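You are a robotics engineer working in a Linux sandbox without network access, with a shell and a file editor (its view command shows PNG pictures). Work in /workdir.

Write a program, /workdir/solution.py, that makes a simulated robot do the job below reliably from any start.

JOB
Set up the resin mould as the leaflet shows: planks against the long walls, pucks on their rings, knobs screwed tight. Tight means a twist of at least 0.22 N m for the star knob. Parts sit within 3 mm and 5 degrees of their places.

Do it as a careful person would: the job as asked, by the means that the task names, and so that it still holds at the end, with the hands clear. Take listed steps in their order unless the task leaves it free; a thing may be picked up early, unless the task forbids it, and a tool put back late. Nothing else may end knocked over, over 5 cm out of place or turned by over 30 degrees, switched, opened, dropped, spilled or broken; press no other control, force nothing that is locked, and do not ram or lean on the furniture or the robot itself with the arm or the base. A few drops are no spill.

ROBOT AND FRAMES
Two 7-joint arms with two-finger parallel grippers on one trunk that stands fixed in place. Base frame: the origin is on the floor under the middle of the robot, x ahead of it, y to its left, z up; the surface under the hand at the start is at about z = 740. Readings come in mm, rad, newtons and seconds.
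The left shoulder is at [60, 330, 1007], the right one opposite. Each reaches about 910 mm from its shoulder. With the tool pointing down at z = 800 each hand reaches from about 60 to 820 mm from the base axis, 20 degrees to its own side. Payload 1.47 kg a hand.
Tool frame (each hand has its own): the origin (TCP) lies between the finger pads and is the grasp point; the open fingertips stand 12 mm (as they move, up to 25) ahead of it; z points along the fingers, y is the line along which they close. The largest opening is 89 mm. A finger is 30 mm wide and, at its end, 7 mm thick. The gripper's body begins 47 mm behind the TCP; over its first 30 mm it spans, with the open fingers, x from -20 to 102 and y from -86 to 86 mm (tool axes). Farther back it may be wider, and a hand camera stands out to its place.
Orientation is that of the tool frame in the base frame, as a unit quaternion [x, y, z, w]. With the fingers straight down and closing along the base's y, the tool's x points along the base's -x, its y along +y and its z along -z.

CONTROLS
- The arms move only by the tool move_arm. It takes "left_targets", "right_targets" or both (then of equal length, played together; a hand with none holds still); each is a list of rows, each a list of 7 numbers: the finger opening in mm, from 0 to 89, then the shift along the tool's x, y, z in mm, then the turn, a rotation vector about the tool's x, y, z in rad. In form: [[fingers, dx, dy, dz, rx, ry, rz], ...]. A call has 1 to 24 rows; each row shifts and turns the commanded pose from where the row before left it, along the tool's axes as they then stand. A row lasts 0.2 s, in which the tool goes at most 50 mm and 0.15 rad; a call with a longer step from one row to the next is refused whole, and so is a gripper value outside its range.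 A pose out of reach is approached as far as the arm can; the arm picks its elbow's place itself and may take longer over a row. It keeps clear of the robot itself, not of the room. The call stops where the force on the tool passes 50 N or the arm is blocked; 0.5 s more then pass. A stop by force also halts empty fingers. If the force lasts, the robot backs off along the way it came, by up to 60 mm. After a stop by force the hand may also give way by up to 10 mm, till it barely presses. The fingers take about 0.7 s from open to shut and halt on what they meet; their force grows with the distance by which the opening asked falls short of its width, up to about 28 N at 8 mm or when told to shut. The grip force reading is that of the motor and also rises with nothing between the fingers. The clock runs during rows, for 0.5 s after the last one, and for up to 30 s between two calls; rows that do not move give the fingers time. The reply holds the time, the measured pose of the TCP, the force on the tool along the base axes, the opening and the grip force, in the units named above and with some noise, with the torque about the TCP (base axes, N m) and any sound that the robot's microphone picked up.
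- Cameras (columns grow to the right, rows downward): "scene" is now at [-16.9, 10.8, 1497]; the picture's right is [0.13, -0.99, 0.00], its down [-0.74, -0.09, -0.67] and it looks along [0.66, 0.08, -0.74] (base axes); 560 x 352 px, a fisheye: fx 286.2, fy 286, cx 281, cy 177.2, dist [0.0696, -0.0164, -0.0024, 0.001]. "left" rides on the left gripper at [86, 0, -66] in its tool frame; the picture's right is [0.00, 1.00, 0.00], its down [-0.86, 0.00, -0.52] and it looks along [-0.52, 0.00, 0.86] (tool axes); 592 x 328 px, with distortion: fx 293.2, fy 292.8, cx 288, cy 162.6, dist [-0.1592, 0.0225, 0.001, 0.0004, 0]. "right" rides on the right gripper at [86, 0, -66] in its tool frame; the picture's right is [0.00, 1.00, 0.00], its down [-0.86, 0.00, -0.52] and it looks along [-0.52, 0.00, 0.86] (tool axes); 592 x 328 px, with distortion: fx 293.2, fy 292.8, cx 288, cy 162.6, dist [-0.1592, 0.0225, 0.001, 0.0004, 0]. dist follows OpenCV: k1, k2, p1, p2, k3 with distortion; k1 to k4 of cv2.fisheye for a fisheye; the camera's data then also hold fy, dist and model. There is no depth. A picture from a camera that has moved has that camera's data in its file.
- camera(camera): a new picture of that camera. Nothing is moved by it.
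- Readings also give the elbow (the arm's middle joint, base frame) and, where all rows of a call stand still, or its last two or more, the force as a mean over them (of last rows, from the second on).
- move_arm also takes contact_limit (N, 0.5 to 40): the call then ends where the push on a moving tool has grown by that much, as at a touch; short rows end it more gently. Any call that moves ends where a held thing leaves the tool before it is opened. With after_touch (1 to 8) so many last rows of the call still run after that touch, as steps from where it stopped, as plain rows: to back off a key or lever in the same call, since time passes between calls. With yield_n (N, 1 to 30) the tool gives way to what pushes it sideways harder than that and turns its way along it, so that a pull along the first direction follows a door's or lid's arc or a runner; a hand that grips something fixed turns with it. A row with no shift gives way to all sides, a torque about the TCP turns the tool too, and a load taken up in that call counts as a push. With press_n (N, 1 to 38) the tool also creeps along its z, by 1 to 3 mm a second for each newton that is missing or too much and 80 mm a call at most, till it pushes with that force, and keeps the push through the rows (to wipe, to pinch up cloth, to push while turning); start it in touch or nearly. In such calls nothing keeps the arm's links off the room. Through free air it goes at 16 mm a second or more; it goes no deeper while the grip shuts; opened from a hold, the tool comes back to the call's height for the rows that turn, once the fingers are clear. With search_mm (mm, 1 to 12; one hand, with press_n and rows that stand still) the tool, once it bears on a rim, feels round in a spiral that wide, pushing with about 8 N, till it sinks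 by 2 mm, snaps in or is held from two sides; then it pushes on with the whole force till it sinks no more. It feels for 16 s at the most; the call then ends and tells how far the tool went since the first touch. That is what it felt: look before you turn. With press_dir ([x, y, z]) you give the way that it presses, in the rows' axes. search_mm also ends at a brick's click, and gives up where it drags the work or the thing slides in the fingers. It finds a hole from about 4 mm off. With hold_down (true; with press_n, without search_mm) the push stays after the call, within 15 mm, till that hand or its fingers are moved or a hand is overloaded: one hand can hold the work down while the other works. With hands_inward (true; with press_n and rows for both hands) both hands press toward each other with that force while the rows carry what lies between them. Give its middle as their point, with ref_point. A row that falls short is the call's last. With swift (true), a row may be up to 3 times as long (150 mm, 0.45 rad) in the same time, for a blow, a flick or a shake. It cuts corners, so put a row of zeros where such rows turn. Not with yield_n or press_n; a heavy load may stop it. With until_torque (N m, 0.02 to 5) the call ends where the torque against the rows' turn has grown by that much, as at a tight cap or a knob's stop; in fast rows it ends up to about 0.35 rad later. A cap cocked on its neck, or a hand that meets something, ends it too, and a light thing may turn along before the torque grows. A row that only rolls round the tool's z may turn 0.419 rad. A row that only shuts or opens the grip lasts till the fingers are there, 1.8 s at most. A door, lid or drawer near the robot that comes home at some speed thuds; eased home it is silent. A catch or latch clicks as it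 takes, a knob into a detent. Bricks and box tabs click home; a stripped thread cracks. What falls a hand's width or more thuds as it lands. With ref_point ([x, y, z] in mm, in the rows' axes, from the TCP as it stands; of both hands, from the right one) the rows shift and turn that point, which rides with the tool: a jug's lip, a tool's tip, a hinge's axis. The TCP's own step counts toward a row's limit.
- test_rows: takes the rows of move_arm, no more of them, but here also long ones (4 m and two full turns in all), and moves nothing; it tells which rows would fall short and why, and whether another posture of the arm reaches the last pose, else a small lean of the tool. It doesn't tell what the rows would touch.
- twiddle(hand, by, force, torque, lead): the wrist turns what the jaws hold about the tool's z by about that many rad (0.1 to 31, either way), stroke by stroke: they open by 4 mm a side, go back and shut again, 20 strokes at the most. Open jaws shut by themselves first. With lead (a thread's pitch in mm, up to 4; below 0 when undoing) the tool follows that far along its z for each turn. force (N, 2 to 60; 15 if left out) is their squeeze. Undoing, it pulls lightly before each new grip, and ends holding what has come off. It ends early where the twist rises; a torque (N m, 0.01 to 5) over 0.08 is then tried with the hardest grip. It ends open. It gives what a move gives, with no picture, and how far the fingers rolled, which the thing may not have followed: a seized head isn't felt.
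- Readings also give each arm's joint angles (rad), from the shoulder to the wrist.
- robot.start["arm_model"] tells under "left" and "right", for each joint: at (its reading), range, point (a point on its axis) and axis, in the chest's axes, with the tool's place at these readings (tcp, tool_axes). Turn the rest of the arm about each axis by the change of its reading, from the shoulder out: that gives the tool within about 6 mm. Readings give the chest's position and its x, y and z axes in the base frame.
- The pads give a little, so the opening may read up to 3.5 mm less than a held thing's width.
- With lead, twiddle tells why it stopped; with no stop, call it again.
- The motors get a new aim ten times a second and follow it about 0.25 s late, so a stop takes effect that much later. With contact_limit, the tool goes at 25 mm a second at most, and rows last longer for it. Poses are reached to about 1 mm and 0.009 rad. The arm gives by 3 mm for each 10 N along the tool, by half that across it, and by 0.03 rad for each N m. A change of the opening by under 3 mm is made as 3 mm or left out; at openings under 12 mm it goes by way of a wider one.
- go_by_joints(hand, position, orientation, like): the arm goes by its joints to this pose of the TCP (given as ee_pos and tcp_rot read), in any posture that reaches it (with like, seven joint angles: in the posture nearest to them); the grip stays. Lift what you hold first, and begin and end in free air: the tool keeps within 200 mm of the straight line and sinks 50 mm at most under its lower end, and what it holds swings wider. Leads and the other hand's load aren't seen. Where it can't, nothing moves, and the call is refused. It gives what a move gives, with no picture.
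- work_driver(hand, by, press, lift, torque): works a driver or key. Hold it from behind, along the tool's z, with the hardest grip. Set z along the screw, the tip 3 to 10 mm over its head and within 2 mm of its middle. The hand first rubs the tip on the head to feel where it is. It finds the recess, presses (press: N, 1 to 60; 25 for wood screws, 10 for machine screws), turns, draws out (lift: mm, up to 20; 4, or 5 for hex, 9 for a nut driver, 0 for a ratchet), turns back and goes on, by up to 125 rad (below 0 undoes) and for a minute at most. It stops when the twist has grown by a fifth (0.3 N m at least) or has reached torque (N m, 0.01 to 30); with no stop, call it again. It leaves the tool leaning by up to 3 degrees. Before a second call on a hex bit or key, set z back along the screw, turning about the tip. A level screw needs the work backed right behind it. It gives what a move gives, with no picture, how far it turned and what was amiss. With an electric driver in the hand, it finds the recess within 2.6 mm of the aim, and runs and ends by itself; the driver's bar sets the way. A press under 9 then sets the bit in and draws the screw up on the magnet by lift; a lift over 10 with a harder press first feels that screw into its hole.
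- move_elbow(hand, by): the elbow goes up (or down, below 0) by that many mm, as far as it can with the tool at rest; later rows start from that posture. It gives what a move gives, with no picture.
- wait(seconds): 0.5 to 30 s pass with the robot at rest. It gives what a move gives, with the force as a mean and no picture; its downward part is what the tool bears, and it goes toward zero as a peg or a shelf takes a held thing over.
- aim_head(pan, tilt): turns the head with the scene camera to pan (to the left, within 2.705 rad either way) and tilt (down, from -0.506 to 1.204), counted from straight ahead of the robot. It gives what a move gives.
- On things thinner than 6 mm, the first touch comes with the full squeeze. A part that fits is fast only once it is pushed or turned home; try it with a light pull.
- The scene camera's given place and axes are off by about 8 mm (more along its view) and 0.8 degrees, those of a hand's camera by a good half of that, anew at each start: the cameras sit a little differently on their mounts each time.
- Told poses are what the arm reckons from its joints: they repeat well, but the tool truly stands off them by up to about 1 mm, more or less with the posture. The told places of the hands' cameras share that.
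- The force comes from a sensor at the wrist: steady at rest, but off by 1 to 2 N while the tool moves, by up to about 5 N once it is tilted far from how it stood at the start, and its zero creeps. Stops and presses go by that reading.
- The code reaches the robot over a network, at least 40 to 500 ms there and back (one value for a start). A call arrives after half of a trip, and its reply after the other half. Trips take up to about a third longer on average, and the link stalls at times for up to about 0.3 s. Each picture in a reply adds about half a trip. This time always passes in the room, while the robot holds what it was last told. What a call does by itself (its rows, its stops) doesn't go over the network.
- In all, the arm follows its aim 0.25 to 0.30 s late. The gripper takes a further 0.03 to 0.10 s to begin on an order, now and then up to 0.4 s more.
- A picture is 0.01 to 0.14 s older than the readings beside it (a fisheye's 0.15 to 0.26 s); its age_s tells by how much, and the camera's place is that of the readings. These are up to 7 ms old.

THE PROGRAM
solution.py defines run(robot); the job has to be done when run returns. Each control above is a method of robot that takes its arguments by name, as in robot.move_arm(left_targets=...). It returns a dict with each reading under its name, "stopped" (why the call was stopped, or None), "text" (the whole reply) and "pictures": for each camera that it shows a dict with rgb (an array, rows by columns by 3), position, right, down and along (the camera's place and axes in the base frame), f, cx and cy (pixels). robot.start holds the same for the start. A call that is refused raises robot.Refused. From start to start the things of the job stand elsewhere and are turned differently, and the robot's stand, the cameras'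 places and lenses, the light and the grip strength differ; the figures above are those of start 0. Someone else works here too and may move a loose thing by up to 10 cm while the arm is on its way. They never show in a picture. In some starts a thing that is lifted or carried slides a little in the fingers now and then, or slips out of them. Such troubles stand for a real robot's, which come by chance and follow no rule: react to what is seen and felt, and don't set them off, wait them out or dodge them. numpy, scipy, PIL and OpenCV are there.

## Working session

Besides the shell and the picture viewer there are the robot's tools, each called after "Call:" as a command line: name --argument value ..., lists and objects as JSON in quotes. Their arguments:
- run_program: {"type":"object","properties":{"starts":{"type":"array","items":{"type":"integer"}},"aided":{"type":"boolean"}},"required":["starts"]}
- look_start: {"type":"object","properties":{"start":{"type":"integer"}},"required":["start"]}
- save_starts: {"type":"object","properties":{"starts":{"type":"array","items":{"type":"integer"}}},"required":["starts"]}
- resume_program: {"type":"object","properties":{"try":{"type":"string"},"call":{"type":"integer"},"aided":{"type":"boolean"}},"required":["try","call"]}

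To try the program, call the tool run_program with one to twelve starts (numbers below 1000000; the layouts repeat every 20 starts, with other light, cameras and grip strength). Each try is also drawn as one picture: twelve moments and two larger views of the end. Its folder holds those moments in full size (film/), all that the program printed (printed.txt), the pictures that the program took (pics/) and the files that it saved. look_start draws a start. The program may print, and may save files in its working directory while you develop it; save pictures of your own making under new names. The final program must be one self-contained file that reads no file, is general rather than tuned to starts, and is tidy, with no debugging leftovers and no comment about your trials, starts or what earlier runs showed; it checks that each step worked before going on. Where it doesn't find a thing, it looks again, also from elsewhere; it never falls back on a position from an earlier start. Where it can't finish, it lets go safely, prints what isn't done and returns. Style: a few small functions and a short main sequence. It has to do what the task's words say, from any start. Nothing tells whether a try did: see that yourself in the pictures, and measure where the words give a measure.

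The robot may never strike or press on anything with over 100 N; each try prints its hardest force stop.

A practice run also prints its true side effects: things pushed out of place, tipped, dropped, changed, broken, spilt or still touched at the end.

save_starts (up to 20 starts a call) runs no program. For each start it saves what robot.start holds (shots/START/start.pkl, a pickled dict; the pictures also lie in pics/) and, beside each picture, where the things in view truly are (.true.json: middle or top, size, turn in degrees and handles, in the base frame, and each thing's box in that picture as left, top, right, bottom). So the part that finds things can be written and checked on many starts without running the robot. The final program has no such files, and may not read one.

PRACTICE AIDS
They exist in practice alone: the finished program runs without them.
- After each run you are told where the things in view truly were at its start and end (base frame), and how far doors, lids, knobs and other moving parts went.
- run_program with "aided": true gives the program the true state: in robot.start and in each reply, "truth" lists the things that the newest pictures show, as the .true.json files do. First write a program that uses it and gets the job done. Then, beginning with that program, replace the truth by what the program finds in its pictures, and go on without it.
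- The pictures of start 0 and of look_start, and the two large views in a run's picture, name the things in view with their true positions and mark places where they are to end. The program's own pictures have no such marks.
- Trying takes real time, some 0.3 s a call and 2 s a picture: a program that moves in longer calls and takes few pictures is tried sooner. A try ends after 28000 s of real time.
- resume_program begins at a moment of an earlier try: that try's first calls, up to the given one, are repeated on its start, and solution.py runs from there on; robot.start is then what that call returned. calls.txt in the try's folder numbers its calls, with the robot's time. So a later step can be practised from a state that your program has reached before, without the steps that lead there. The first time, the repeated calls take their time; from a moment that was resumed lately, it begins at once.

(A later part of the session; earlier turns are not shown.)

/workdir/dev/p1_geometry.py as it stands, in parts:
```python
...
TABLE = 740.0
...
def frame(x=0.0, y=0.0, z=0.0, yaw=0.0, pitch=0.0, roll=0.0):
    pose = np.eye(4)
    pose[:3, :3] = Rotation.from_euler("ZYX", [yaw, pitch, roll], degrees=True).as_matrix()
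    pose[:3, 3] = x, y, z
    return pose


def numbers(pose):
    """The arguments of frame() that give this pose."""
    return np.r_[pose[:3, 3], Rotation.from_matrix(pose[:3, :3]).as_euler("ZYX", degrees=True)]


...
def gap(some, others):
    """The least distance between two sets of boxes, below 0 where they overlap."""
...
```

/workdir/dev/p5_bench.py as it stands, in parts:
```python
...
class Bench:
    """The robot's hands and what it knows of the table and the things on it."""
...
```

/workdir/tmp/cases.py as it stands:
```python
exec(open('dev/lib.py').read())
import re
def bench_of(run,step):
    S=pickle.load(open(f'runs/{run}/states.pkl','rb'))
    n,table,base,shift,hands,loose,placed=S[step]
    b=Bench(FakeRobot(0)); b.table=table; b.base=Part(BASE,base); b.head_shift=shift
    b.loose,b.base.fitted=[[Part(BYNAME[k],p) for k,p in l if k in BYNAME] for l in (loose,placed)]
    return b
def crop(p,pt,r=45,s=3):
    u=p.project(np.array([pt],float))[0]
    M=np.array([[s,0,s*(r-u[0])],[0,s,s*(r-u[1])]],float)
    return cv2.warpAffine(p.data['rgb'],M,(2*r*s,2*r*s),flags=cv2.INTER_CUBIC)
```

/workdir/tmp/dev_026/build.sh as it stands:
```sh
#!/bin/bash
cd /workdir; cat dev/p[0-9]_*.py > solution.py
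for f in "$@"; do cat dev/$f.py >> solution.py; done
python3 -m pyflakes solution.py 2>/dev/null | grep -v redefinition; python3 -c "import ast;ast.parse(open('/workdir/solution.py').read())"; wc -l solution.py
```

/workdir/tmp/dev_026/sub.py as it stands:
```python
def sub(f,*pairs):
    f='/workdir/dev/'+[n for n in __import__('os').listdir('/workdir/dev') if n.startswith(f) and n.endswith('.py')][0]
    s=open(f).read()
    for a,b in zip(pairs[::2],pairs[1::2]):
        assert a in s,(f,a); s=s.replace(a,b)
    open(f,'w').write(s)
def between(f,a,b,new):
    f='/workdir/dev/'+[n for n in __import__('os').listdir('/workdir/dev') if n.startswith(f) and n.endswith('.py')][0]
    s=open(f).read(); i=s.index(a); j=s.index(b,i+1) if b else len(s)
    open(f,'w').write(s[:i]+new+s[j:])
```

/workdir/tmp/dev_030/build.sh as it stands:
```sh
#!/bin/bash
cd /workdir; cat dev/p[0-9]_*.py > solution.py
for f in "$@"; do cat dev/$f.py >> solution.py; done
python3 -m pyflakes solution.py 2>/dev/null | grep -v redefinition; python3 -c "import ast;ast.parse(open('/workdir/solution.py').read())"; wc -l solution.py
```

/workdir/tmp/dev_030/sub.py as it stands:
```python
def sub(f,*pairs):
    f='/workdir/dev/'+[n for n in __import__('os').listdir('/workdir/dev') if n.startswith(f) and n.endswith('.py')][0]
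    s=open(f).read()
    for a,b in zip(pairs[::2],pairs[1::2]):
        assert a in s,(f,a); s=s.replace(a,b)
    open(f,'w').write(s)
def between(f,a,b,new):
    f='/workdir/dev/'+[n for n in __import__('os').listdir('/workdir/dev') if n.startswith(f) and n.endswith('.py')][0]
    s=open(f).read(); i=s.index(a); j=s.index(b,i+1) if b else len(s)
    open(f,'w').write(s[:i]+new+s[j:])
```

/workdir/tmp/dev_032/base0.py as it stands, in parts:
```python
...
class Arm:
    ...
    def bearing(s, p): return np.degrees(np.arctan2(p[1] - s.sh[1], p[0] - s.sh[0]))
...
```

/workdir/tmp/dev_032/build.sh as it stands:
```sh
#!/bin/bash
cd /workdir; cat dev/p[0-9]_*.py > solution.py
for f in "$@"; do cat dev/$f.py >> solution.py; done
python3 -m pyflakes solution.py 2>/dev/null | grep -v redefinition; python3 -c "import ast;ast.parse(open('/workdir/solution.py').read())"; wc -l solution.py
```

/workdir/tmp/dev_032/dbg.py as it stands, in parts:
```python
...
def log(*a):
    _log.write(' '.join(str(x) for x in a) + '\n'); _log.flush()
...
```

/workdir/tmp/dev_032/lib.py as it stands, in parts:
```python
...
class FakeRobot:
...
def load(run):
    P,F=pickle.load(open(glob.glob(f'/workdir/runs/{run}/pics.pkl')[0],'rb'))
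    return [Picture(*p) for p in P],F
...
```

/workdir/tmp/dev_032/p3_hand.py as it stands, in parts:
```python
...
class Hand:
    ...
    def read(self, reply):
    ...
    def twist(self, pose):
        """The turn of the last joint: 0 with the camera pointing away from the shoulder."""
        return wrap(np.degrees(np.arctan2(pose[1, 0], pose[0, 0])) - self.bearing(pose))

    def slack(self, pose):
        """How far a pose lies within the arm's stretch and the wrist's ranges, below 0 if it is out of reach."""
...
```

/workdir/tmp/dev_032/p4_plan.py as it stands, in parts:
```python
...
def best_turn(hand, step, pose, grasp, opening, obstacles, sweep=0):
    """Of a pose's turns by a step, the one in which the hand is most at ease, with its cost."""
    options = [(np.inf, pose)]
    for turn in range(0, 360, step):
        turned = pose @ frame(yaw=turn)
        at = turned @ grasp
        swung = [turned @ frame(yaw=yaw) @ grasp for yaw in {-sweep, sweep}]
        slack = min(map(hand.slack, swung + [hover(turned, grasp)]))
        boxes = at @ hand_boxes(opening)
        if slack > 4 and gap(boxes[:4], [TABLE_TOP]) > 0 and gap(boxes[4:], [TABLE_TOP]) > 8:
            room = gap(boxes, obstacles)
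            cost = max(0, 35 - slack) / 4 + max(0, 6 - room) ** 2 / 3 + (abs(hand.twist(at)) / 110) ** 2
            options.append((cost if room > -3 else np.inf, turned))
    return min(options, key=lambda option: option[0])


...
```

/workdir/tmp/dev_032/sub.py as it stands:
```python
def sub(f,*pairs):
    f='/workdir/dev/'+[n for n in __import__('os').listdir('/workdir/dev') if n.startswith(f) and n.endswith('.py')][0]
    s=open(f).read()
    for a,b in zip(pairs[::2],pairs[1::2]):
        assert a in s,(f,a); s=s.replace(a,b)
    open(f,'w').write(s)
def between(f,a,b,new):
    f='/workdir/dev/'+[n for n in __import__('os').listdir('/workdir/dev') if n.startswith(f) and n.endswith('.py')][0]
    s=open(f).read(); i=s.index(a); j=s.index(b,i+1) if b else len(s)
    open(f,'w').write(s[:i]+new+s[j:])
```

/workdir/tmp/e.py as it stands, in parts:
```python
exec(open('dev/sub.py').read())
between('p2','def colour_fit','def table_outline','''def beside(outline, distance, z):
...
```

```bash
cd /workdir; cat > tmp/t3.py <<'E'
exec(open('tmp/cases.py').read())
R=[]
for run in sorted(glob.glob('runs/02[3-9]_*')+glob.glob('runs/03[0-2]_*')):
    try: S=pickle.load(open(f'{run}/states.pkl','rb')); L=open(f'{run}/log.txt').read().split('\n')
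    except Exception: continue
    if not S: continue
    b=Bench(FakeRobot(0))
    for h,s in zip(b.hands,S[min(S)][4]): h.shoulder=s[3]
    base=None
    for l in L:
        if l.startswith('STEP') and 'base' in l:
            v=[float(x) for x in re.findall(r'-?\d+\.?\d*',l.split('base')[1])]; base=frame(v[0],v[1],TABLE,v[2])
        m=re.match(r'  \d+ ([lr]) \d+ \[(.*?)\] err \[(.*?)\] .* w [\d.]+ (.*)$',l)
        if m and base is not None:
            h=b.hands[m[1]=='r']; p=base@frame(*map(float,m[2].split())); e=norm(list(map(float,m[3].split()))[:3])
            if 'stopped' in m[4]: continue
            R.append((run[5:],m[1],h.bearing(p)*h.sign,h.slack(p),e,numbers(p),h.twist(p),'[' in m[4]))
B=np.array([r[2] for r in R]); E=np.array([r[4] for r in R]); SL=np.array([r[3] for r in R])
for lo in range(-90,-20,5):
    s=(B>=lo)&(B<lo+5); print(lo,s.sum(),(E[s]>8).sum())
for r in R:
    if r[2]<-50 and r[4]>8 and r[3]>0: print(r[0],r[1],round(r[2]),round(r[3]),round(r[4]),r[5].round(),round(r[6]),r[7])
E
python3 tmp/t3.py | tail -70
```

```text
026_start50 l -75 30 133 [ 249. -355.  884.    7.  -26.   -5.] 81 True
026_start50 l -67 75 41 [ 277. -183.  920.   39.  -43.  -25.] 106 True
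026_start50 l -67 75 40 [ 277. -183.  920.   39.  -43.  -25.] 106 True
026_start50 l -67 73 50 [ 258. -137.  920.   39.  -43.  -25.] 106 True
026_start50 l -67 73 50 [ 258. -137.  920.   39.  -43.  -25.] 106 True
026_start50 l -66 81 34 [ 291. -183.  920.   55.  -38.  -33.] 121 True
026_start50 l -66 81 34 [ 291. -183.  920.   55.  -38.  -33.] 121 True
026_start50 l -67 81 52 [ 264. -141.  920.   55.  -38.  -33.] 121 True
026_start50 l -67 81 52 [ 264. -141.  920.   55.  -38.  -33.] 121 True
026_start50 l -67 48 59 [ 258. -143.  906.   71.  -28.  -39.] 138 True
026_start50 l -67 48 59 [ 258. -143.  906.   71.  -28.  -39.] 138 True
026_start50 l -65 52 39 [ 296. -175.  906.   71.  -28.  -39.] 136 True
026_start50 l -65 52 39 [ 296. -175.  906.   71.  -28.  -39.] 136 True
026_start50 l -67 48 42 [ 258. -143.  906.   71.  -28.  -39.] 138 True
026_start50 l -67 48 42 [ 258. -143.  906.   71.  -28.  -39.] 138 True
026_start50 l -65 65 26 [ 300. -180.  914.   65.  -32.  -36.] 130 True
026_start50 l -65 65 26 [ 300. -180.  914.   65.  -32.  -36.] 130 True
026_start50 l -67 61 52 [ 265. -144.  914.   65.  -32.  -36.] 131 True
026_start50 l -67 61 53 [ 265. -144.  914.   65.  -32.  -36.] 131 True
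026_start50 l -66 82 35 [ 292. -186.  920.   54.  -38.  -32.] 120 True
026_start50 l -66 82 36 [ 292. -186.  920.   54.  -38.  -32.] 120 True
026_start50 l -67 82 52 [ 265. -144.  920.   54.  -38.  -32.] 121 True
026_start50 l -67 82 53 [ 265. -144.  920.   54.  -38.  -32.] 121 True
026_start50 l -68 80 18 [ 257. -154.  871.  -84.    6.   48.] -16 True
026_start50 l -68 80 18 [ 257. -154.  871.  -84.    6.   48.] -16 True
026_start50 l -73 94 88 [ 207. -154.  871.  -84.    6.   48.] -10 True
026_start50 l -73 94 87 [ 207. -154.  871.  -84.    6.   48.] -10 True
026_start50 l -68 80 94 [ 257. -154.  871.  -84.    6.   48.] -16 True
026_start50 l -68 80 94 [ 257. -154.  871.  -84.    6.   48.] -16 True
026_start50 l -65 69 31 [ 295. -183.  917.   62.  -34.  -35.] 127 True
026_start50 l -65 69 31 [ 295. -183.  917.   62.  -34.  -35.] 127 True
026_start50 l -67 66 54 [ 263. -145.  917.   62.  -34.  -35.] 129 True
026_start50 l -67 66 54 [ 263. -145.  917.   62.  -34.  -35.] 129 True
026_start50 l -66 67 35 [ 293. -187.  916.   63.  -34.  -36.] 128 True
026_start50 l -66 67 35 [ 293. -187.  916.   63.  -34.  -36.] 128 True
026_start50 l -67 64 56 [ 261. -149.  916.   63.  -34.  -36.] 130 True
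026_start50 l -67 64 56 [ 261. -149.  916.   63.  -34.  -36.] 130 True
026_start50 l -67 73 39 [ 275. -182.  920.   35.  -45.  -22.] 102 True
026_start50 l -67 73 40 [ 275. -182.  920.   35.  -45.  -22.] 102 True
026_start50 l -67 70 48 [ 259. -135.  920.   35.  -45.  -22.] 102 True
026_start50 l -67 70 48 [ 259. -135.  920.   35.  -45.  -22.] 102 True
026_start51 l -74 79 8 [ 233. -266.  884. -176.    6.    5.] -103 True
026_start51 l -74 79 8 [ 233. -266.  884. -176.    6.    5.] -103 True
026_start51 l -75 64 47 [ 236. -316.  884. -176.    6.    5.] -102 True
026_start51 l -75 64 47 [ 236. -316.  884. -176.    6.    5.] -102 True
032_start166 l -77 82 35 [ 195. -235.  872.    0.  -10.    0.] 77 True
032_start166 l -77 82 36 [ 195. -235.  872.    0.  -10.    0.] 77 True
032_start166 l -77 81 34 [ 195. -232.  872.    0.  -10.   -0.] 77 True
032_start166 l -77 81 34 [ 195. -232.  872.    0.  -10.   -0.] 77 True
032_start166 l -77 83 38 [ 195. -238.  872.    1.  -10.    0.] 77 True
032_start166 l -77 83 38 [ 195. -238.  872.    1.  -10.    0.] 77 True
032_start166 l -76 74 9 [ 194. -188.  872.    1.  -10.    0.] 76 True
032_start166 l -73 5 20 [ 219. -199.  872.   86.  -10.   -0.] 160 True
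032_start166 l -73 5 20 [ 219. -199.  872.   86.  -10.   -0.] 160 True
032_start166 l -77 82 34 [ 195. -234.  872.   -0.  -10.   -0.] 77 True
032_start166 l -77 82 35 [ 195. -234.  872.   -0.  -10.   -0.] 77 True
032_start166 l -77 82 35 [ 195. -235.  872.   -0.  -10.    0.] 76 True
032_start166 l -77 82 35 [ 195. -235.  872.   -0.  -10.    0.] 76 True
032_start166 l -77 82 38 [ 195. -237.  872.    0.  -10.    0.] 77 True
032_start166 l -77 82 38 [ 195. -237.  872.    0.  -10.    0.] 77 True
032_start166 l -74 89 32 [ 219. -232.  871.   -9.    0.    0.] 65 True
032_start166 l -74 89 32 [ 219. -232.  871.   -9.    0.    0.] 65 True
032_start166 l -76 81 31 [ 196. -231.  872.    1.  -10.    0.] 77 True
032_start166 l -76 81 31 [ 196. -231.  872.    1.  -10.    0.] 77 True
032_start172 l -70 25 9 [ 313. -364.  810.   -6.  -30.    0.] 64 True
032_start172 l -70 25 42 [ 313. -364.  778.   -6.  -30.    0.] 64 False
032_start172 l -70 23 32 [ 313. -364.  810.   -5.  -30.    0.] 65 True
032_start172 l -70 22 64 [ 313. -364.  778.   -5.  -30.    0.] 65 False
032_start172 l -71 25 31 [ 294. -366.  810.   -5.  -30.    0.] 66 True
032_start172 l -71 25 52 [ 294. -366.  778.   -5.  -30.    0.] 66 False
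```

```bash
cd /workdir; cat >> tmp/t3.py <<'E'
print('----')
import matplotlib
E
sed -i '$d' tmp/t3.py; sed -i '/^for r in R:/,$d' tmp/t3.py; cat >> tmp/t3.py <<'E'
X=np.array([r[5][0] for r in R]); Y=np.array([r[5][1]*(1 if r[1]=='l' else -1) for r in R]); ok=SL>4
print('x rows, y cols (own side +): n/bad')
for x in range(150,560,40):
    print(x,' '.join('%9s'%('%d/%d'%(((s:=ok&(X>=x)&(X<x+40)&(Y>=y)&(Y<y+80))).sum(),(E[s]>8).sum())) for y in range(-400,240,80)))
print('   ',' '.join('%9d'%y for y in range(-400,240,80)))
E
python3 tmp/t3.py
```

```text
-90 0 0
-85 0 0
-80 31 15
-75 195 16
-70 248 38
-65 275 4
-60 866 0
-55 882 0
-50 1811 5
-45 2444 9
-40 3784 32
-35 3308 60
-30 5628 51
-25 6301 64
x rows, y cols (own side +): n/bad
150       0/0       0/0       0/0       0/0       0/0       0/0       0/0       0/0
190       3/0       4/0     42/19       4/2       8/0       0/0       0/0       0/0
230       5/2      51/6      33/0     40/22      10/0       8/0       8/0       0/0
270      86/2      51/0     76/16     106/0     111/0      66/0      16/0      12/0
310      18/4      34/0      70/0     146/0     191/0      13/0      57/0      14/0
350       0/0       6/0     409/0     111/0     356/0      49/0      56/0     260/0
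390       0/0       0/0     127/0     223/0     601/0     355/0     563/0      28/0
430       0/0       1/0      89/0     223/1     419/0     388/2     424/0     169/0
470       0/0      77/0      85/0     405/0     912/0     533/0     655/2     388/0
510       0/0       2/0       8/0    1099/6     921/3    838/15     508/3    481/14
550       0/0       0/0     116/0     217/5   1037/12     433/6     496/3    818/11
         -400      -320      -240      -160       -80         0        80       160
```

```bash
cd /workdir; cat > tmp/t1.py <<'E'
exec(open('dev/sub.py').read())
sub('p4',"""            room = gap(boxes, obstacles)
            cost = max(0, 35 - slack) / 4 + max(0, 6 - room) ** 2 / 3 + (abs(hand.twist(at)) / 110) ** 2
            options.append((cost if room > -3 else np.inf, turned))
""","""            room, across = gap(boxes, obstacles), -hand.sign * hand.bearing(at)
            cost = max(0, 35 - slack) / 4 + max(0, 6 - room) ** 2 / 3 + (abs(hand.twist(at)) / 110) ** 2
            options.append((cost + 3 * max(0, across - 64) if room > -3 else np.inf, turned))
""")
E
python3 tmp/t1.py; dev/build.sh dbg
```

```text
1659 solution.py
```

Call:
run_program --starts '[166,186,172,174,175,176,177,178,179,181]' --aided true

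```text
start 166: the program ran to its end; ended at 1795 s after 890 calls; force stops 0; side effects: none; picture: runs/033_start166/film.png
truly, at the start (base frame, mm): long mould wall middle [523.0, 71.0, 761.0], turned -1.0 degrees; short mould wall middle [479.0, -512.0, 761.0], turned -1.0 degrees; clamp bar middle [464.0, -346.0, 747.0], turned 1.0 degrees; long mould wall middle [485.0, 139.0, 761.0], turned 2.0 degrees; short mould wall middle [408.0, -607.0, 761.0], turned -63.0 degrees; clamp bar middle [470.0, -409.0, 747.0], turned -4.0 degrees; pale oak plank middle [464.0, 195.0, 750.0], turned 2.0 degrees; dark oak plank middle [514.0, 309.0, 750.0], turned -13.0 degrees; bow tie middle [526.0, -621.0, 748.0], turned 110.0 degrees; pressure puck middle [296.0, 57.0, 748.0], turned -94.0 degrees; pressure puck middle [307.0, -35.0, 748.0], turned -91.0 degrees; pressure puck middle [317.0, -124.0, 748.0], turned -126.0 degrees; pressure puck middle [321.0, -237.0, 748.0], turned -84.0 degrees; star knob middle [261.0, -251.0, 750.0], turned -11.0 degrees; star knob middle [289.0, -326.0, 750.0], turned -151.0 degrees; star knob middle [275.0, -390.0, 750.0], turned -18.0 degrees
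truly, at the end (base frame, mm): long mould wall middle [412.0, -140.0, 773.0], turned -96.0 degrees; short mould wall middle [475.0, -273.0, 773.0], turned -6.0 degrees; clamp bar middle [482.0, -214.0, 802.0], turned -6.0 degrees; long mould wall middle [564.0, -155.0, 773.0], turned 84.0 degrees; short mould wall middle [502.0, -22.0, 773.0], turned -6.0 degrees; clamp bar middle [496.0, -79.0, 802.0], turned -6.0 degrees; pale oak plank middle [445.0, -144.0, 768.0], turned -96.0 degrees; dark oak plank middle [532.0, -153.0, 768.0], turned 84.0 degrees; bow tie middle [489.0, -148.0, 778.0], turned 84.0 degrees; pressure puck middle [545.0, -85.0, 786.0], turned -160.0 degrees; pressure puck middle [531.0, -220.0, 786.0], turned -151.0 degrees; pressure puck middle [446.0, -75.0, 786.0], turned -54.0 degrees; pressure puck middle [431.0, -210.0, 786.0], turned -73.0 degrees; star knob middle [377.0, -204.0, 819.0], turned 94.0 degrees; star knob middle [586.0, -226.0, 819.0], turned 1.0 degrees; star knob middle [391.0, -69.0, 819.0], turned 149.0 degrees
refused it found no way there; nothing moved
7 the fingers missed the bow tie
calls 890 time 1794.6

start 186: the program ran to its end; ended at 2031 s after 894 calls; force stops 0; side effects: none; picture: runs/033_start186/film.png
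truly, at the start (base frame, mm): long mould wall middle [523.0, 71.0, 761.0], turned -1.0 degrees; short mould wall middle [479.0, -512.0, 761.0], turned -1.0 degrees; clamp bar middle [464.0, -346.0, 747.0], turned 1.0 degrees; long mould wall middle [485.0, 139.0, 761.0], turned 2.0 degrees; short mould wall middle [408.0, -607.0, 761.0], turned -63.0 degrees; clamp bar middle [470.0, -409.0, 747.0], turned -4.0 degrees; pale oak plank middle [464.0, 195.0, 750.0], turned 2.0 degrees; dark oak plank middle [514.0, 309.0, 750.0], turned -13.0 degrees; bow tie middle [526.0, -621.0, 748.0], turned 110.0 degrees; pressure puck middle [296.0, 57.0, 748.0], turned -94.0 degrees; pressure puck middle [307.0, -35.0, 748.0], turned -91.0 degrees; pressure puck middle [317.0, -124.0, 748.0], turned -126.0 degrees; pressure puck middle [321.0, -237.0, 748.0], turned -84.0 degrees; star knob middle [261.0, -251.0, 750.0], turned -11.0 degrees; star knob middle [289.0, -326.0, 750.0], turned -151.0 degrees; star knob middle [275.0, -390.0, 750.0], turned -18.0 degrees
truly, at the end (base frame, mm): long mould wall middle [415.0, -135.0, 773.0], turned -96.0 degrees; short mould wall middle [478.0, -268.0, 773.0], turned -6.0 degrees; clamp bar middle [484.0, -210.0, 802.0], turned -6.0 degrees; long mould wall middle [566.0, -151.0, 773.0], turned 84.0 degrees; short mould wall middle [504.0, -18.0, 773.0], turned -6.0 degrees; clamp bar middle [498.0, -75.0, 802.0], turned -6.0 degrees; pale oak plank middle [447.0, -139.0, 768.0], turned -96.0 degrees; dark oak plank middle [534.0, -148.0, 768.0], turned 84.0 degrees; bow tie middle [492.0, -144.0, 778.0], turned 84.0 degrees; pressure puck middle [547.0, -81.0, 786.0], turned -155.0 degrees; pressure puck middle [533.0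, -216.0, 786.0], turned -147.0 degrees; pressure puck middle [447.0, -70.0, 786.0], turned -61.0 degrees; pressure puck middle [433.0, -206.0, 786.0], turned -79.0 degrees; star knob middle [379.0, -200.0, 819.0], turned 94.0 degrees; star knob middle [588.0, -221.0, 819.0], turned -3.0 degrees; star knob middle [393.0, -64.0, 819.0], turned 159.0 degrees
1 the long wall slipped out
2 the lying long wall slipped out
calls 894 time 2029.6

start 172: the program ran to its end; ended at 1567 s after 898 calls; force stops 0; side effects: none; picture: runs/033_start172/film.png
truly, at the start (base frame, mm): long mould wall middle [492.0, 62.0, 761.0], turned -6.0 degrees; short mould wall middle [445.0, -486.0, 761.0], turned -13.0 degrees; clamp bar middle [482.0, -358.0, 747.0], turned -2.0 degrees; long mould wall middle [602.0, 107.0, 761.0], turned 0.0 degrees; short mould wall middle [308.0, -561.0, 761.0], turned 12.0 degrees; clamp bar middle [494.0, -426.0, 747.0], turned -1.0 degrees; pale oak plank middle [469.0, 183.0, 750.0], turned 175.0 degrees; dark oak plank middle [442.0, 330.0, 750.0], turned -36.0 degrees; bow tie middle [577.0, -586.0, 748.0], turned -30.0 degrees; pressure puck middle [316.0, 98.0, 748.0], turned 104.0 degrees; pressure puck middle [309.0, 8.0, 748.0], turned -110.0 degrees; pressure puck middle [314.0, -54.0, 748.0], turned -76.0 degrees; pressure puck middle [271.0, -111.0, 748.0], turned -105.0 degrees; star knob middle [298.0, -215.0, 750.0], turned -125.0 degrees; star knob middle [262.0, -287.0, 750.0], turned -87.0 degrees; star knob middle [304.0, -396.0, 750.0], turned -30.0 degrees
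truly, at the end (base frame, mm): long mould wall middle [415.0, -134.0, 773.0], turned -96.0 degrees; short mould wall middle [503.0, -16.0, 773.0], turned -6.0 degrees; clamp bar middle [485.0, -208.0, 802.0], turned -6.0 degrees; long mould wall middle [567.0, -149.0, 773.0], turned 84.0 degrees; short mould wall middle [478.0, -267.0, 773.0], turned -6.0 degrees; clamp bar middle [498.0, -73.0, 802.0], turned -6.0 degrees; pale oak plank middle [447.0, -136.0, 768.0], turned -96.0 degrees; dark oak plank middle [535.0, -146.0, 768.0], turned 84.0 degrees; bow tie middle [492.0, -141.0, 778.0], turned -96.0 degrees; pressure puck middle [533.0, -214.0, 786.0], turned 45.0 degrees; pressure puck middle [447.0, -69.0, 786.0], turned -162.0 degrees; pressure puck middle [547.0, -78.0, 786.0], turned -19.0 degrees; pressure puck middle [433.0, -204.0, 786.0], turned -52.0 degrees; star knob middle [393.0, -63.0, 819.0], turned 94.0 degrees; star knob middle [379.0, -198.0, 819.0], turned 31.0 degrees; star knob middle [588.0, -220.0, 819.0], turned 50.0 degrees
6 the part doesn't go home
17 the star knob slipped out
calls 898 time 1566.5

start 174: the program ran to its end; ended at 1358 s after 780 calls; force stops 0; side effects: none; picture: runs/033_start174/film.png
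truly, at the start (base frame, mm): long mould wall middle [542.0, 212.0, 761.0], turned -6.0 degrees; short mould wall middle [536.0, -326.0, 761.0], turned 3.0 degrees; clamp bar middle [540.0, -213.0, 747.0], turned 0.0 degrees; long mould wall middle [537.0, 279.0, 761.0], turned -11.0 degrees; short mould wall middle [403.0, -396.0, 761.0], turned 174.0 degrees; clamp bar middle [515.0, -272.0, 747.0], turned -6.0 degrees; pale oak plank middle [607.0, 356.0, 750.0], turned 0.0 degrees; dark oak plank middle [600.0, 482.0, 750.0], turned 12.0 degrees; bow tie middle [717.0, -395.0, 748.0], turned 70.0 degrees; pressure puck middle [355.0, 247.0, 748.0], turned -72.0 degrees; pressure puck middle [359.0, 168.0, 748.0], turned 47.0 degrees; pressure puck middle [322.0, 42.0, 748.0], turned -17.0 degrees; pressure puck middle [374.0, 65.0, 748.0], turned 6.0 degrees; star knob middle [363.0, -15.0, 750.0], turned -106.0 degrees; star knob middle [354.0, -130.0, 750.0], turned 122.0 degrees; star knob middle [360.0, -70.0, 750.0], turned -179.0 degrees
truly, at the end (base frame, mm): long mould wall middle [616.0, 0.0, 773.0], turned 83.0 degrees; short mould wall middle [555.0, 134.0, 773.0], turned 173.0 degrees; clamp bar middle [533.0, -58.0, 802.0], turned -7.0 degrees; long mould wall middle [464.0, 17.0, 773.0], turned -97.0 degrees; short mould wall middle [526.0, -117.0, 773.0], turned 173.0 degrees; clamp bar middle [548.0, 77.0, 802.0], turned -7.0 degrees; pale oak plank middle [496.0, 13.0, 768.0], turned -97.0 degrees; dark oak plank middle [584.0, 3.0, 768.0], turned 83.0 degrees; bow tie middle [540.0, 8.0, 778.0], turned 83.0 degrees; pressure puck middle [482.0, -53.0, 786.0], turned -140.0 degrees; pressure puck middle [498.0, 82.0, 786.0], turned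 -25.0 degrees; pressure puck middle [598.0, 72.0, 786.0], turned -79.0 degrees; star knob middle [637.0, -70.0, 819.0], turned 137.0 degrees; star knob middle [652.0, 65.0, 819.0], turned -179.0 degrees; star knob middle [444.0, 89.0, 819.0], turned 154.0 degrees; star knob middle [428.0, -47.0, 819.0], turned 137.0 degrees
calls 780 time 1357.9

start 175: the program ran to its end; ended at 1931 s after 1157 calls; force stops 0; side effects: none; picture: runs/033_start175/film.png
truly, at the start (base frame, mm): long mould wall middle [692.0, 212.0, 761.0], turned -6.0 degrees; short mould wall middle [676.0, -318.0, 761.0], turned 4.0 degrees; clamp bar middle [623.0, -194.0, 747.0], turned -1.0 degrees; long mould wall middle [691.0, 268.0, 761.0], turned -3.0 degrees; short mould wall middle [637.0, -480.0, 761.0], turned -108.0 degrees; clamp bar middle [709.0, -265.0, 747.0], turned -6.0 degrees; pale oak plank middle [655.0, 336.0, 750.0], turned 5.0 degrees; dark oak plank middle [637.0, 487.0, 750.0], turned -34.0 degrees; bow tie middle [521.0, -371.0, 748.0], turned -2.0 degrees; pressure puck middle [506.0, 214.0, 748.0], turned -13.0 degrees; pressure puck middle [490.0, 133.0, 748.0], turned -95.0 degrees; pressure puck middle [494.0, 54.0, 748.0], turned 23.0 degrees; pressure puck middle [487.0, -7.0, 748.0], turned -113.0 degrees; star knob middle [513.0, -83.0, 750.0], turned -113.0 degrees; star knob middle [448.0, -68.0, 750.0], turned 134.0 degrees; star knob middle [457.0, -190.0, 750.0], turned -57.0 degrees
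truly, at the end (base frame, mm): long mould wall middle [763.0, -3.0, 773.0], turned 83.0 degrees; short mould wall middle [673.0, -119.0, 773.0], turned -7.0 degrees; clamp bar middle [697.0, 73.0, 802.0], turned -7.0 degrees; long mould wall middle [612.0, 15.0, 773.0], turned -97.0 degrees; short mould wall middle [703.0, 131.0, 773.0], turned 173.0 degrees; clamp bar middle [680.0, -61.0, 802.0], turned -7.0 degrees; pale oak plank middle [645.0, 11.0, 768.0], turned -97.0 degrees; dark oak plank middle [731.0, 1.0, 768.0], turned 83.0 degrees; bow tie middle [687.0, 7.0, 778.0], turned 83.0 degrees; pressure puck middle [745.0, 68.0, 786.0], turned 74.0 degrees; pressure puck middle [646.0, 79.0, 786.0], turned -64.0 degrees; star knob middle [575.0, -49.0, 819.0], turned -64.0 degrees; star knob middle [800.0, 61.0, 819.0], turned 52.0 degrees; star knob middle [783.0, -74.0, 819.0], turned -150.0 degrees; star knob middle [591.0, 86.0, 819.0], turned -12.0 degrees
8 the fingers missed the puck
8 the puck doesn't go in
13 the clamp bar slipped out
calls 1157 time 1930.9

start 176: the program ran to its end; ended at 1667 s after 904 calls; force stops 0; side effects: none; picture: runs/033_start176/film.png
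truly, at the start (base frame, mm): long mould wall middle [642.0, 112.0, 761.0], turned -6.0 degrees; short mould wall middle [601.0, -410.0, 761.0], turned -7.0 degrees; clamp bar middle [616.0, -294.0, 747.0], turned 0.0 degrees; long mould wall middle [638.0, 164.0, 761.0], turned -5.0 degrees; short mould wall middle [649.0, -530.0, 761.0], turned 154.0 degrees; clamp bar middle [631.0, -358.0, 747.0], turned 3.0 degrees; pale oak plank middle [574.0, 236.0, 750.0], turned -1.0 degrees; dark oak plank middle [695.0, 377.0, 750.0], turned 161.0 degrees; bow tie middle [477.0, -463.0, 748.0], turned -38.0 degrees; pressure puck middle [468.0, 74.0, 748.0], turned -127.0 degrees; pressure puck middle [468.0, -10.0, 748.0], turned -101.0 degrees; pressure puck middle [407.0, -34.0, 748.0], turned 79.0 degrees; pressure puck middle [429.0, -91.0, 748.0], turned 81.0 degrees; star knob middle [462.0, -156.0, 750.0], turned -92.0 degrees; star knob middle [450.0, -218.0, 750.0], turned 48.0 degrees; star knob middle [460.0, -350.0, 750.0], turned -50.0 degrees
truly, at the end (base frame, mm): long mould wall middle [562.0, -85.0, 773.0], turned -96.0 degrees; short mould wall middle [625.0, -219.0, 773.0], turned -6.0 degrees; clamp bar middle [632.0, -160.0, 802.0], turned -6.0 degrees; long mould wall middle [714.0, -101.0, 773.0], turned 84.0 degrees; short mould wall middle [651.0, 33.0, 773.0], turned 174.0 degrees; clamp bar middle [646.0, -26.0, 801.0], turned -6.0 degrees; pale oak plank middle [594.0, -88.0, 768.0], turned -96.0 degrees; dark oak plank middle [682.0, -97.0, 768.0], turned 84.0 degrees; bow tie middle [639.0, -92.0, 778.0], turned -96.0 degrees; pressure puck middle [596.0, -20.0, 786.0], turned -96.0 degrees; pressure puck middle [696.0, -31.0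, 786.0], turned -81.0 degrees; pressure puck middle [680.0, -165.0, 786.0], turned 32.0 degrees; pressure puck middle [581.0, -155.0, 786.0], turned 74.0 degrees; star knob middle [541.0, -14.0, 819.0], turned -169.0 degrees; star knob middle [526.0, -149.0, 819.0], turned 74.0 degrees; star knob middle [735.0, -172.0, 819.0], turned 99.0 degrees
8 the fingers missed the puck
calls 904 time 1666.7

start 177: the program ran to its end; ended at 1556 s after 793 calls; force stops 0; side effects: none; picture: runs/033_start177/film.png
truly, at the start (base frame, mm): long mould wall middle [596.0, 105.0, 761.0], turned 3.0 degrees; short mould wall middle [600.0, -465.0, 761.0], turned 16.0 degrees; clamp bar middle [586.0, -312.0, 747.0], turned 1.0 degrees; long mould wall middle [579.0, 151.0, 761.0], turned 0.0 degrees; short mould wall middle [464.0, -571.0, 761.0], turned -159.0 degrees; clamp bar middle [559.0, -398.0, 747.0], turned -6.0 degrees; pale oak plank middle [562.0, 233.0, 750.0], turned -6.0 degrees; dark oak plank middle [541.0, 377.0, 750.0], turned -19.0 degrees; bow tie middle [442.0, -480.0, 748.0], turned -52.0 degrees; pressure puck middle [398.0, 100.0, 748.0], turned -77.0 degrees; pressure puck middle [419.0, -26.0, 748.0], turned -109.0 degrees; pressure puck middle [378.0, 44.0, 748.0], turned -60.0 degrees; pressure puck middle [383.0, -97.0, 748.0], turned 74.0 degrees; star knob middle [391.0, -174.0, 750.0], turned -84.0 degrees; star knob middle [370.0, -229.0, 750.0], turned -96.0 degrees; star knob middle [382.0, -295.0, 750.0], turned -107.0 degrees
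truly, at the end (base frame, mm): long mould wall middle [666.0, -103.0, 773.0], turned 84.0 degrees; short mould wall middle [578.0, -221.0, 773.0], turned -6.0 degrees; clamp bar middle [584.0, -162.0, 802.0], turned -6.0 degrees; long mould wall middle [514.0, -88.0, 773.0], turned -96.0 degrees; short mould wall middle [603.0, 30.0, 773.0], turned 174.0 degrees; clamp bar middle [597.0, -27.0, 802.0], turned -6.0 degrees; pale oak plank middle [547.0, -91.0, 768.0], turned -96.0 degrees; dark oak plank middle [634.0, -100.0, 768.0], turned 84.0 degrees; bow tie middle [591.0, -96.0, 778.0], turned -95.0 degrees; pressure puck middle [533.0, -157.0, 786.0], turned -135.0 degrees; pressure puck middle [633.0, -166.0, 786.0], turned -121.0 degrees; pressure puck middle [546.0, -22.0, 786.0], turned 115.0 degrees; star knob middle [492.0, -17.0, 819.0], turned -106.0 degrees; star knob middle [701.0, -38.0, 819.0], turned 61.0 degrees; star knob middle [479.0, -152.0, 819.0], turned 135.0 degrees; star knob middle [688.0, -173.0, 819.0], turned -83.0 degrees
17 the star knob slipped out
calls 793 time 1555.9

start 178: the program ran to its end; ended at 1543 s after 812 calls; force stops 0; side effects: none; picture: runs/033_start178/film.png
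truly, at the start (base frame, mm): long mould wall middle [492.0, 212.0, 761.0], turned -6.0 degrees; short mould wall middle [483.0, -336.0, 761.0], turned 16.0 degrees; clamp bar middle [499.0, -205.0, 747.0], turned -3.0 degrees; long mould wall middle [484.0, 253.0, 761.0], turned 0.0 degrees; short mould wall middle [534.0, -453.0, 761.0], turned -69.0 degrees; clamp bar middle [500.0, -279.0, 747.0], turned -1.0 degrees; pale oak plank middle [442.0, 351.0, 750.0], turned -3.0 degrees; dark oak plank middle [554.0, 458.0, 750.0], turned -15.0 degrees; bow tie middle [351.0, -423.0, 748.0], turned 69.0 degrees; pressure puck middle [291.0, 171.0, 748.0], turned -36.0 degrees; pressure puck middle [314.0, 115.0, 748.0], turned 76.0 degrees; pressure puck middle [307.0, 65.0, 748.0], turned -81.0 degrees; pressure puck middle [310.0, 6.0, 748.0], turned -75.0 degrees; star knob middle [314.0, -51.0, 750.0], turned -82.0 degrees; star knob middle [282.0, -126.0, 750.0], turned -75.0 degrees; star knob middle [314.0, -202.0, 750.0], turned -54.0 degrees
truly, at the end (base frame, mm): long mould wall middle [413.0, 14.0, 773.0], turned -96.0 degrees; short mould wall middle [502.0, 132.0, 773.0], turned -6.0 degrees; clamp bar middle [482.0, -61.0, 802.0], turned -6.0 degrees; long mould wall middle [565.0, -2.0, 773.0], turned 84.0 degrees; short mould wall middle [476.0, -119.0, 773.0], turned -6.0 degrees; clamp bar middle [496.0, 75.0, 802.0], turned -6.0 degrees; pale oak plank middle [445.0, 11.0, 768.0], turned -96.0 degrees; dark oak plank middle [533.0, 1.0, 768.0], turned 84.0 degrees; bow tie middle [490.0, 6.0, 778.0], turned 84.0 degrees; pressure puck middle [431.0, -56.0, 786.0], turned -138.0 degrees; pressure puck middle [531.0, -65.0, 786.0], turned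 8.0 degrees; pressure puck middle [546.0, 68.0, 786.0], turned -142.0 degrees; pressure puck middle [447.0, 79.0, 786.0], turned -151.0 degrees; star knob middle [601.0, 63.0, 819.0], turned -59.0 degrees; star knob middle [586.0, -73.0, 819.0], turned -23.0 degrees; star knob middle [392.0, 85.0, 819.0], turned 114.0 degrees
17 the star knob doesn't go in
calls 812 time 1542.3

start 179: the program ran to its end; ended at 1659 s after 903 calls; force stops 0; side effects: none; picture: runs/033_start179/film.png
truly, at the start (base frame, mm): long mould wall middle [592.0, 62.0, 761.0], turned -6.0 degrees; short mould wall middle [614.0, -497.0, 761.0], turned -6.0 degrees; clamp bar middle [570.0, -352.0, 747.0], turned -6.0 degrees; long mould wall middle [597.0, 112.0, 761.0], turned -6.0 degrees; short mould wall middle [430.0, -534.0, 761.0], turned -27.0 degrees; clamp bar middle [619.0, -435.0, 747.0], turned 179.0 degrees; pale oak plank middle [604.0, 179.0, 750.0], turned -6.0 degrees; dark oak plank middle [636.0, 288.0, 750.0], turned -10.0 degrees; bow tie middle [454.0, -431.0, 748.0], turned 179.0 degrees; pressure puck middle [409.0, 69.0, 748.0], turned -70.0 degrees; pressure puck middle [404.0, 2.0, 748.0], turned 153.0 degrees; pressure puck middle [385.0, -85.0, 748.0], turned 57.0 degrees; pressure puck middle [376.0, -142.0, 748.0], turned -107.0 degrees; star knob middle [421.0, -209.0, 750.0], turned -91.0 degrees; star knob middle [405.0, -269.0, 750.0], turned 111.0 degrees; star knob middle [369.0, -352.0, 750.0], turned -49.0 degrees
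truly, at the end (base frame, mm): long mould wall middle [666.0, -155.0, 773.0], turned 84.0 degrees; short mould wall middle [578.0, -272.0, 773.0], turned -6.0 degrees; clamp bar middle [584.0, -214.0, 802.0], turned -6.0 degrees; long mould wall middle [515.0, -139.0, 773.0], turned -96.0 degrees; short mould wall middle [604.0, -21.0, 773.0], turned -6.0 degrees; clamp bar middle [598.0, -79.0, 802.0], turned 174.0 degrees; pale oak plank middle [547.0, -142.0, 768.0], turned -96.0 degrees; dark oak plank middle [634.0, -151.0, 768.0], turned 84.0 degrees; bow tie middle [591.0, -146.0, 778.0], turned -96.0 degrees; pressure puck middle [632.0, -219.0, 786.0], turned -126.0 degrees; pressure puck middle [647.0, -84.0, 786.0], turned 101.0 degrees; pressure puck middle [546.0, -76.0, 786.0], turned 102.0 degrees; pressure puck middle [534.0, -209.0, 786.0], turned -145.0 degrees; star knob middle [688.0, -225.0, 819.0], turned -84.0 degrees; star knob middle [479.0, -204.0, 819.0], turned 23.0 degrees; star knob middle [493.0, -68.0, 819.0], turned -145.0 degrees
9 the puck slipped out
calls 903 time 1658.9

start 181: the program ran to its end; ended at 1660 s after 993 calls; force stops 0; side effects: none; picture: runs/033_start181/film.png
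truly, at the start (base frame, mm): long mould wall middle [642.0, 162.0, 761.0], turned -6.0 degrees; short mould wall middle [571.0, -405.0, 761.0], turned 6.0 degrees; clamp bar middle [609.0, -251.0, 747.0], turned -6.0 degrees; long mould wall middle [726.0, 231.0, 761.0], turned -2.0 degrees; short mould wall middle [700.0, -432.0, 761.0], turned -82.0 degrees; clamp bar middle [631.0, -318.0, 747.0], turned -4.0 degrees; pale oak plank middle [644.0, 285.0, 750.0], turned 0.0 degrees; dark oak plank middle [640.0, 429.0, 750.0], turned -33.0 degrees; bow tie middle [549.0, -475.0, 748.0], turned 87.0 degrees; pressure puck middle [452.0, 121.0, 748.0], turned -105.0 degrees; pressure puck middle [440.0, 65.0, 748.0], turned -37.0 degrees; pressure puck middle [435.0, 1.0, 748.0], turned -88.0 degrees; pressure puck middle [461.0, -106.0, 748.0], turned -88.0 degrees; star knob middle [466.0, -163.0, 750.0], turned -90.0 degrees; star knob middle [404.0, -188.0, 750.0], turned -135.0 degrees; star knob middle [435.0, -272.0, 750.0], turned -133.0 degrees
truly, at the end (base frame, mm): long mould wall middle [716.0, -54.0, 773.0], turned 84.0 degrees; short mould wall middle [627.0, -171.0, 773.0], turned -6.0 degrees; clamp bar middle [633.0, -112.0, 802.0], turned -6.0 degrees; long mould wall middle [564.0, -38.0, 773.0], turned -96.0 degrees; short mould wall middle [653.0, 80.0, 773.0], turned -6.0 degrees; clamp bar middle [647.0, 23.0, 802.0], turned -6.0 degrees; pale oak plank middle [596.0, -42.0, 768.0], turned -96.0 degrees; dark oak plank middle [684.0, -51.0, 768.0], turned 84.0 degrees; bow tie middle [641.0, -46.0, 778.0], turned 84.0 degrees; pressure puck middle [697.0, 16.0, 786.0], turned -169.0 degrees; pressure puck middle [596.0, 26.0,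 786.0], turned 1.0 degrees; star knob middle [543.0, 33.0, 819.0], turned -86.0 degrees; star knob middle [528.0, -102.0, 819.0], turned -106.0 degrees; star knob middle [737.0, -124.0, 819.0], turned 155.0 degrees; star knob middle [752.0, 11.0, 819.0], turned 177.0 degrees
5 the dark plank slipped out
14 the star knob doesn't go in
calls 993 time 1660.4
```

```bash
cd /workdir; python3 dev/ev.py 033; grep -n "TROUBLE refused" -B6 -A8 runs/033_start166/log.txt | cut -c1-200; grep -n "doesn't go home" -B16 -A6 runs/033_start172/log.txt | cut -c1-200
```

```text
033_start166 n=16 base 488,-147,-6.0 
033_start172 n=16 base 491,-141,-5.8 clamp(0,-68):[1.2,1.2,0.0]
033_start174 n=16 base 540,9,-6.5 
033_start175 n=15 base 688,6,-6.9 
033_start176 n=16 base 638,-93,-6.1 
033_start177 n=16 base 590,-95,-5.7 press(50,-68):[-0.3,1.8,-0.5]
033_start178 n=16 base 489,6,-6.1 press(50,-68):[-0.8,1.6,-0.5]
033_start179 n=16 base 591,-147,-5.9 press(50,-68):[-1.4,0.4,-0.5] press(-50,68):[-1.7,-2.2,-0.5]
033_start181 n=15 base 640,-46,-6.0 press(-50,68):[-1.3,-1.4,-0.5]
033_start186 n=16 base 491,-143,-5.9 bow(0,0):[1.5,-1.0,0.0]
68-  81 r 3 [-39.8   0.1 158.4  90.1  -0.2   0.2] err [-0.2  0.4 -1.3 -0.2 -0.  -0.5] F [ 0.  -0.2 -0.1] T [ 3. -1. -1.] w 18.4  
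69-   base 18 [-0.2  1.   0.1] 1.0 1.0 True
70-   align 18 long wall [-0.1 -0.   0.3  0.   0.   0. ] 0.99 
71-check long wall [-0.1 -0.   0.3  0.   0.   0. ] 0.99
72-STEP 2 long wall [-76.   0.] call 83 base [ 490.  -143.3   -6. ]
73-  84 r 16 [-110.1 -390.2  260.   -29.    -0.     0. ] err [-0.6 -0.2 -0.1 -0.4  0.2 -0.1] F [-0.1  0.7 -0.1] T [-9. -1. -1.] w 18.4  
74:TROUBLE refused go_by_joints it found no way there; nothing moved
75-DO recover
76-  87 l 1 [-218.   644.   260.1   41.    -0.1   -0.1] err [0. 0. 0. 0. 0. 0.] F [ 0.   0.2 -0.3] T [-3.  3. -1.] w 88.7  
77-  89 r 1 [-110.7 -390.1  259.7  -29.2    0.4    0. ] err [ 0.  0.  0. -0.  0.  0.] F [-0.2  0.2 -0.4] T [-2. -3. -1.] w 18.4  
78-TRUE long mould wall [566.0, -151.0, 773.0] 84.0 tilt 0 rel [76.  0. 33.]
79-   base 19 [-0.3 -0.5  0. ] 0.7 0.7 True
80-STEP 2 long wall [-76.   0.] call 92 base [ 489.7 -143.7   -5.9]
81-  way right cost 2.5 grasp [  0.    0.   38.9 180.    0.    0. ] goal [-76.   0.  12. -90.   0.   0.] slack 72 38 24.0 True
82-  95 r 16 [-118.5  206.5  135.9    4.7   -0.     0. ] err [-1.1 -0.5  0.8 -0.   0.   0. ] F [ 0.  -0.4 -0.2] T [ 8.  0. -2.] w 24.5  
225-  227 r 1 [-54.7 323.6  25.5   0.7  -0.   -0.1] err [ 0.1 -0.2 -0.1 -0.2 -0.   0. ] F [-0.7 -0.7  1.7] T [-14.   6.   7.] w 51.9  
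226-  228 r 5 [-54.6 323.5 122.4   0.6  -0.   -0. ] err [-0.6  0.2 -0.4 -0.1  0.1 -0.2] F [ 0.   0.  -1.7] T [-3.  0.  2.] w 51.9  
227-  229 r 12 [-26.    0.4 122.4  90.   -0.    0. ] err [ 1.  -0.3 -1.  -0.1 -0.2 -0.2] F [ 0.   0.3 -1.1] T [-5. -3.  2.] w 51.9  
228-   align 44 pale plank [ 0.2  0.1  0.   0.2  0.1 -0.1] 0.7 
229-   align 44 pale plank [-0.9  0.3  4.7  0.2  0.1  0.1] 0.75 
230-   base 44 [-0.   0.2 -0.2] 0.72 0.72 True
231-  232 r 2 [-26.1  -2.4  88.5  89.8   2.1  -0.1] err [ 0.5  0.6  0.   0.4 -0.1 -0.1] F [-0.1  0.5 -0.6] T [-7. -2.  2.] w 51.9  
232-  233 r 5 [-26.1  -2.4  77.5  89.8   2.1  -0.1] err [ 0.1 -0.7  1.1 -0.3  0.4 -0.1] F [0.3 0.8 0.4] T [-23.   9.   0.] w 51.9  
233-  234 r 4 [-26.1   2.6  77.5  89.8   2.1  -0.1] err [ 0.4 -0.4 -0.9  0.2 -0.3  0.1] F [ 0.1 -1.4 -1.5] T [-7. -2. -3.] w 51.9  
234-  235 r 3 [-26.1   1.6  73.3  89.8   0.1  -0.1] err [-0.6 -0.1 -0.4  0.1 -0.3 -0.2] F [ 0.  -1.  -1.4] T [-6. -3.  2.] w 51.9  
235-  236 r 1 [-26.1   0.6  73.3  89.8   0.1  -0.1] err [ 0.4  1.   0.1 -0.3  0.2  0.3] F [-0.1 -0.6 -1.3] T [-3.  0.  5.] w 51.9  
236-  237 r 6 [-26.1   0.6  51.3  89.8   0.1  -0.1] err [-0.4 -0.   0.9  0.1 -0.2 -0.2] F [-0.1  0.3  0.3] T [15.  1.  3.] w 51.9  
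237-  238 r 9 [-26.5   0.6  52.2  89.9  -0.1  -0.2] err [ 0.2  0.2 -2.2 -0.   0.1  0.2] F [-0.8 -0.8  3.4] T [12. 10.  4.] w 51.9  
238-  239 r 17 [-26.3   0.8  50.   89.9   0.   -0. ] err [ 0.1 -1.2 -0.3 -0.1  0.3 -0.2] F [ 0.4 -0.5  2.8] T [15.  2.  4.] w 51.9  
239-  240 r 17 [-26.2  -0.4  49.7  89.8   0.3  -0.2] err [-0.1  0.2 -0.2 -0.  -0.  -0.2] F [ 0.7 -0.6  2.1] T [ 10. -10.  -3.] w 51.9  
240-  241 r 17 [-26.3  -0.2  49.5  89.8   0.3  -0.3] err [ 0.2 -0.7 -0.2  0.   0.   0.2] F [ 0.5 -0.5  2.1] T [0. 5. 2.] w 51.9  
241:TROUBLE the part doesn't go home
242-DO recover
243-  243 l 1 [-218.1  644.5  259.7   41.1    0.2    0.1] err [ 0.  0.  0.  0.  0. -0.] F [-0.2 -0.4 -0.8] T [ 7. -3.  0.] w 0.0  
244-  245 r 5 [-26.4  -0.  137.   89.9   0.3  -0.2] err [-0.3 -0.6 -1.7  0.  -0.2  0. ] F [ 0.   0.2 -1.6] T [-4. -2.  2.] w 51.9  
245-DO put_aside
246-  246 r 12 [-55.4 323.2 122.3   0.5   0.1  -0.1] err [0.4 0.6 0.7 0.  0.2 0.1] F [ 0.1  0.2 -1.5] T [-6.  0.  2.] w 51.9  
247-  247 r 4 [-55.4 323.2  45.3   0.5   0.1  -0.1] err [ 1.  -1.3 -1.   0.  -0.3 -0.2] F [-0.5  0.1 -1.8] T [-5. -9.  2.] w 51.9  
```

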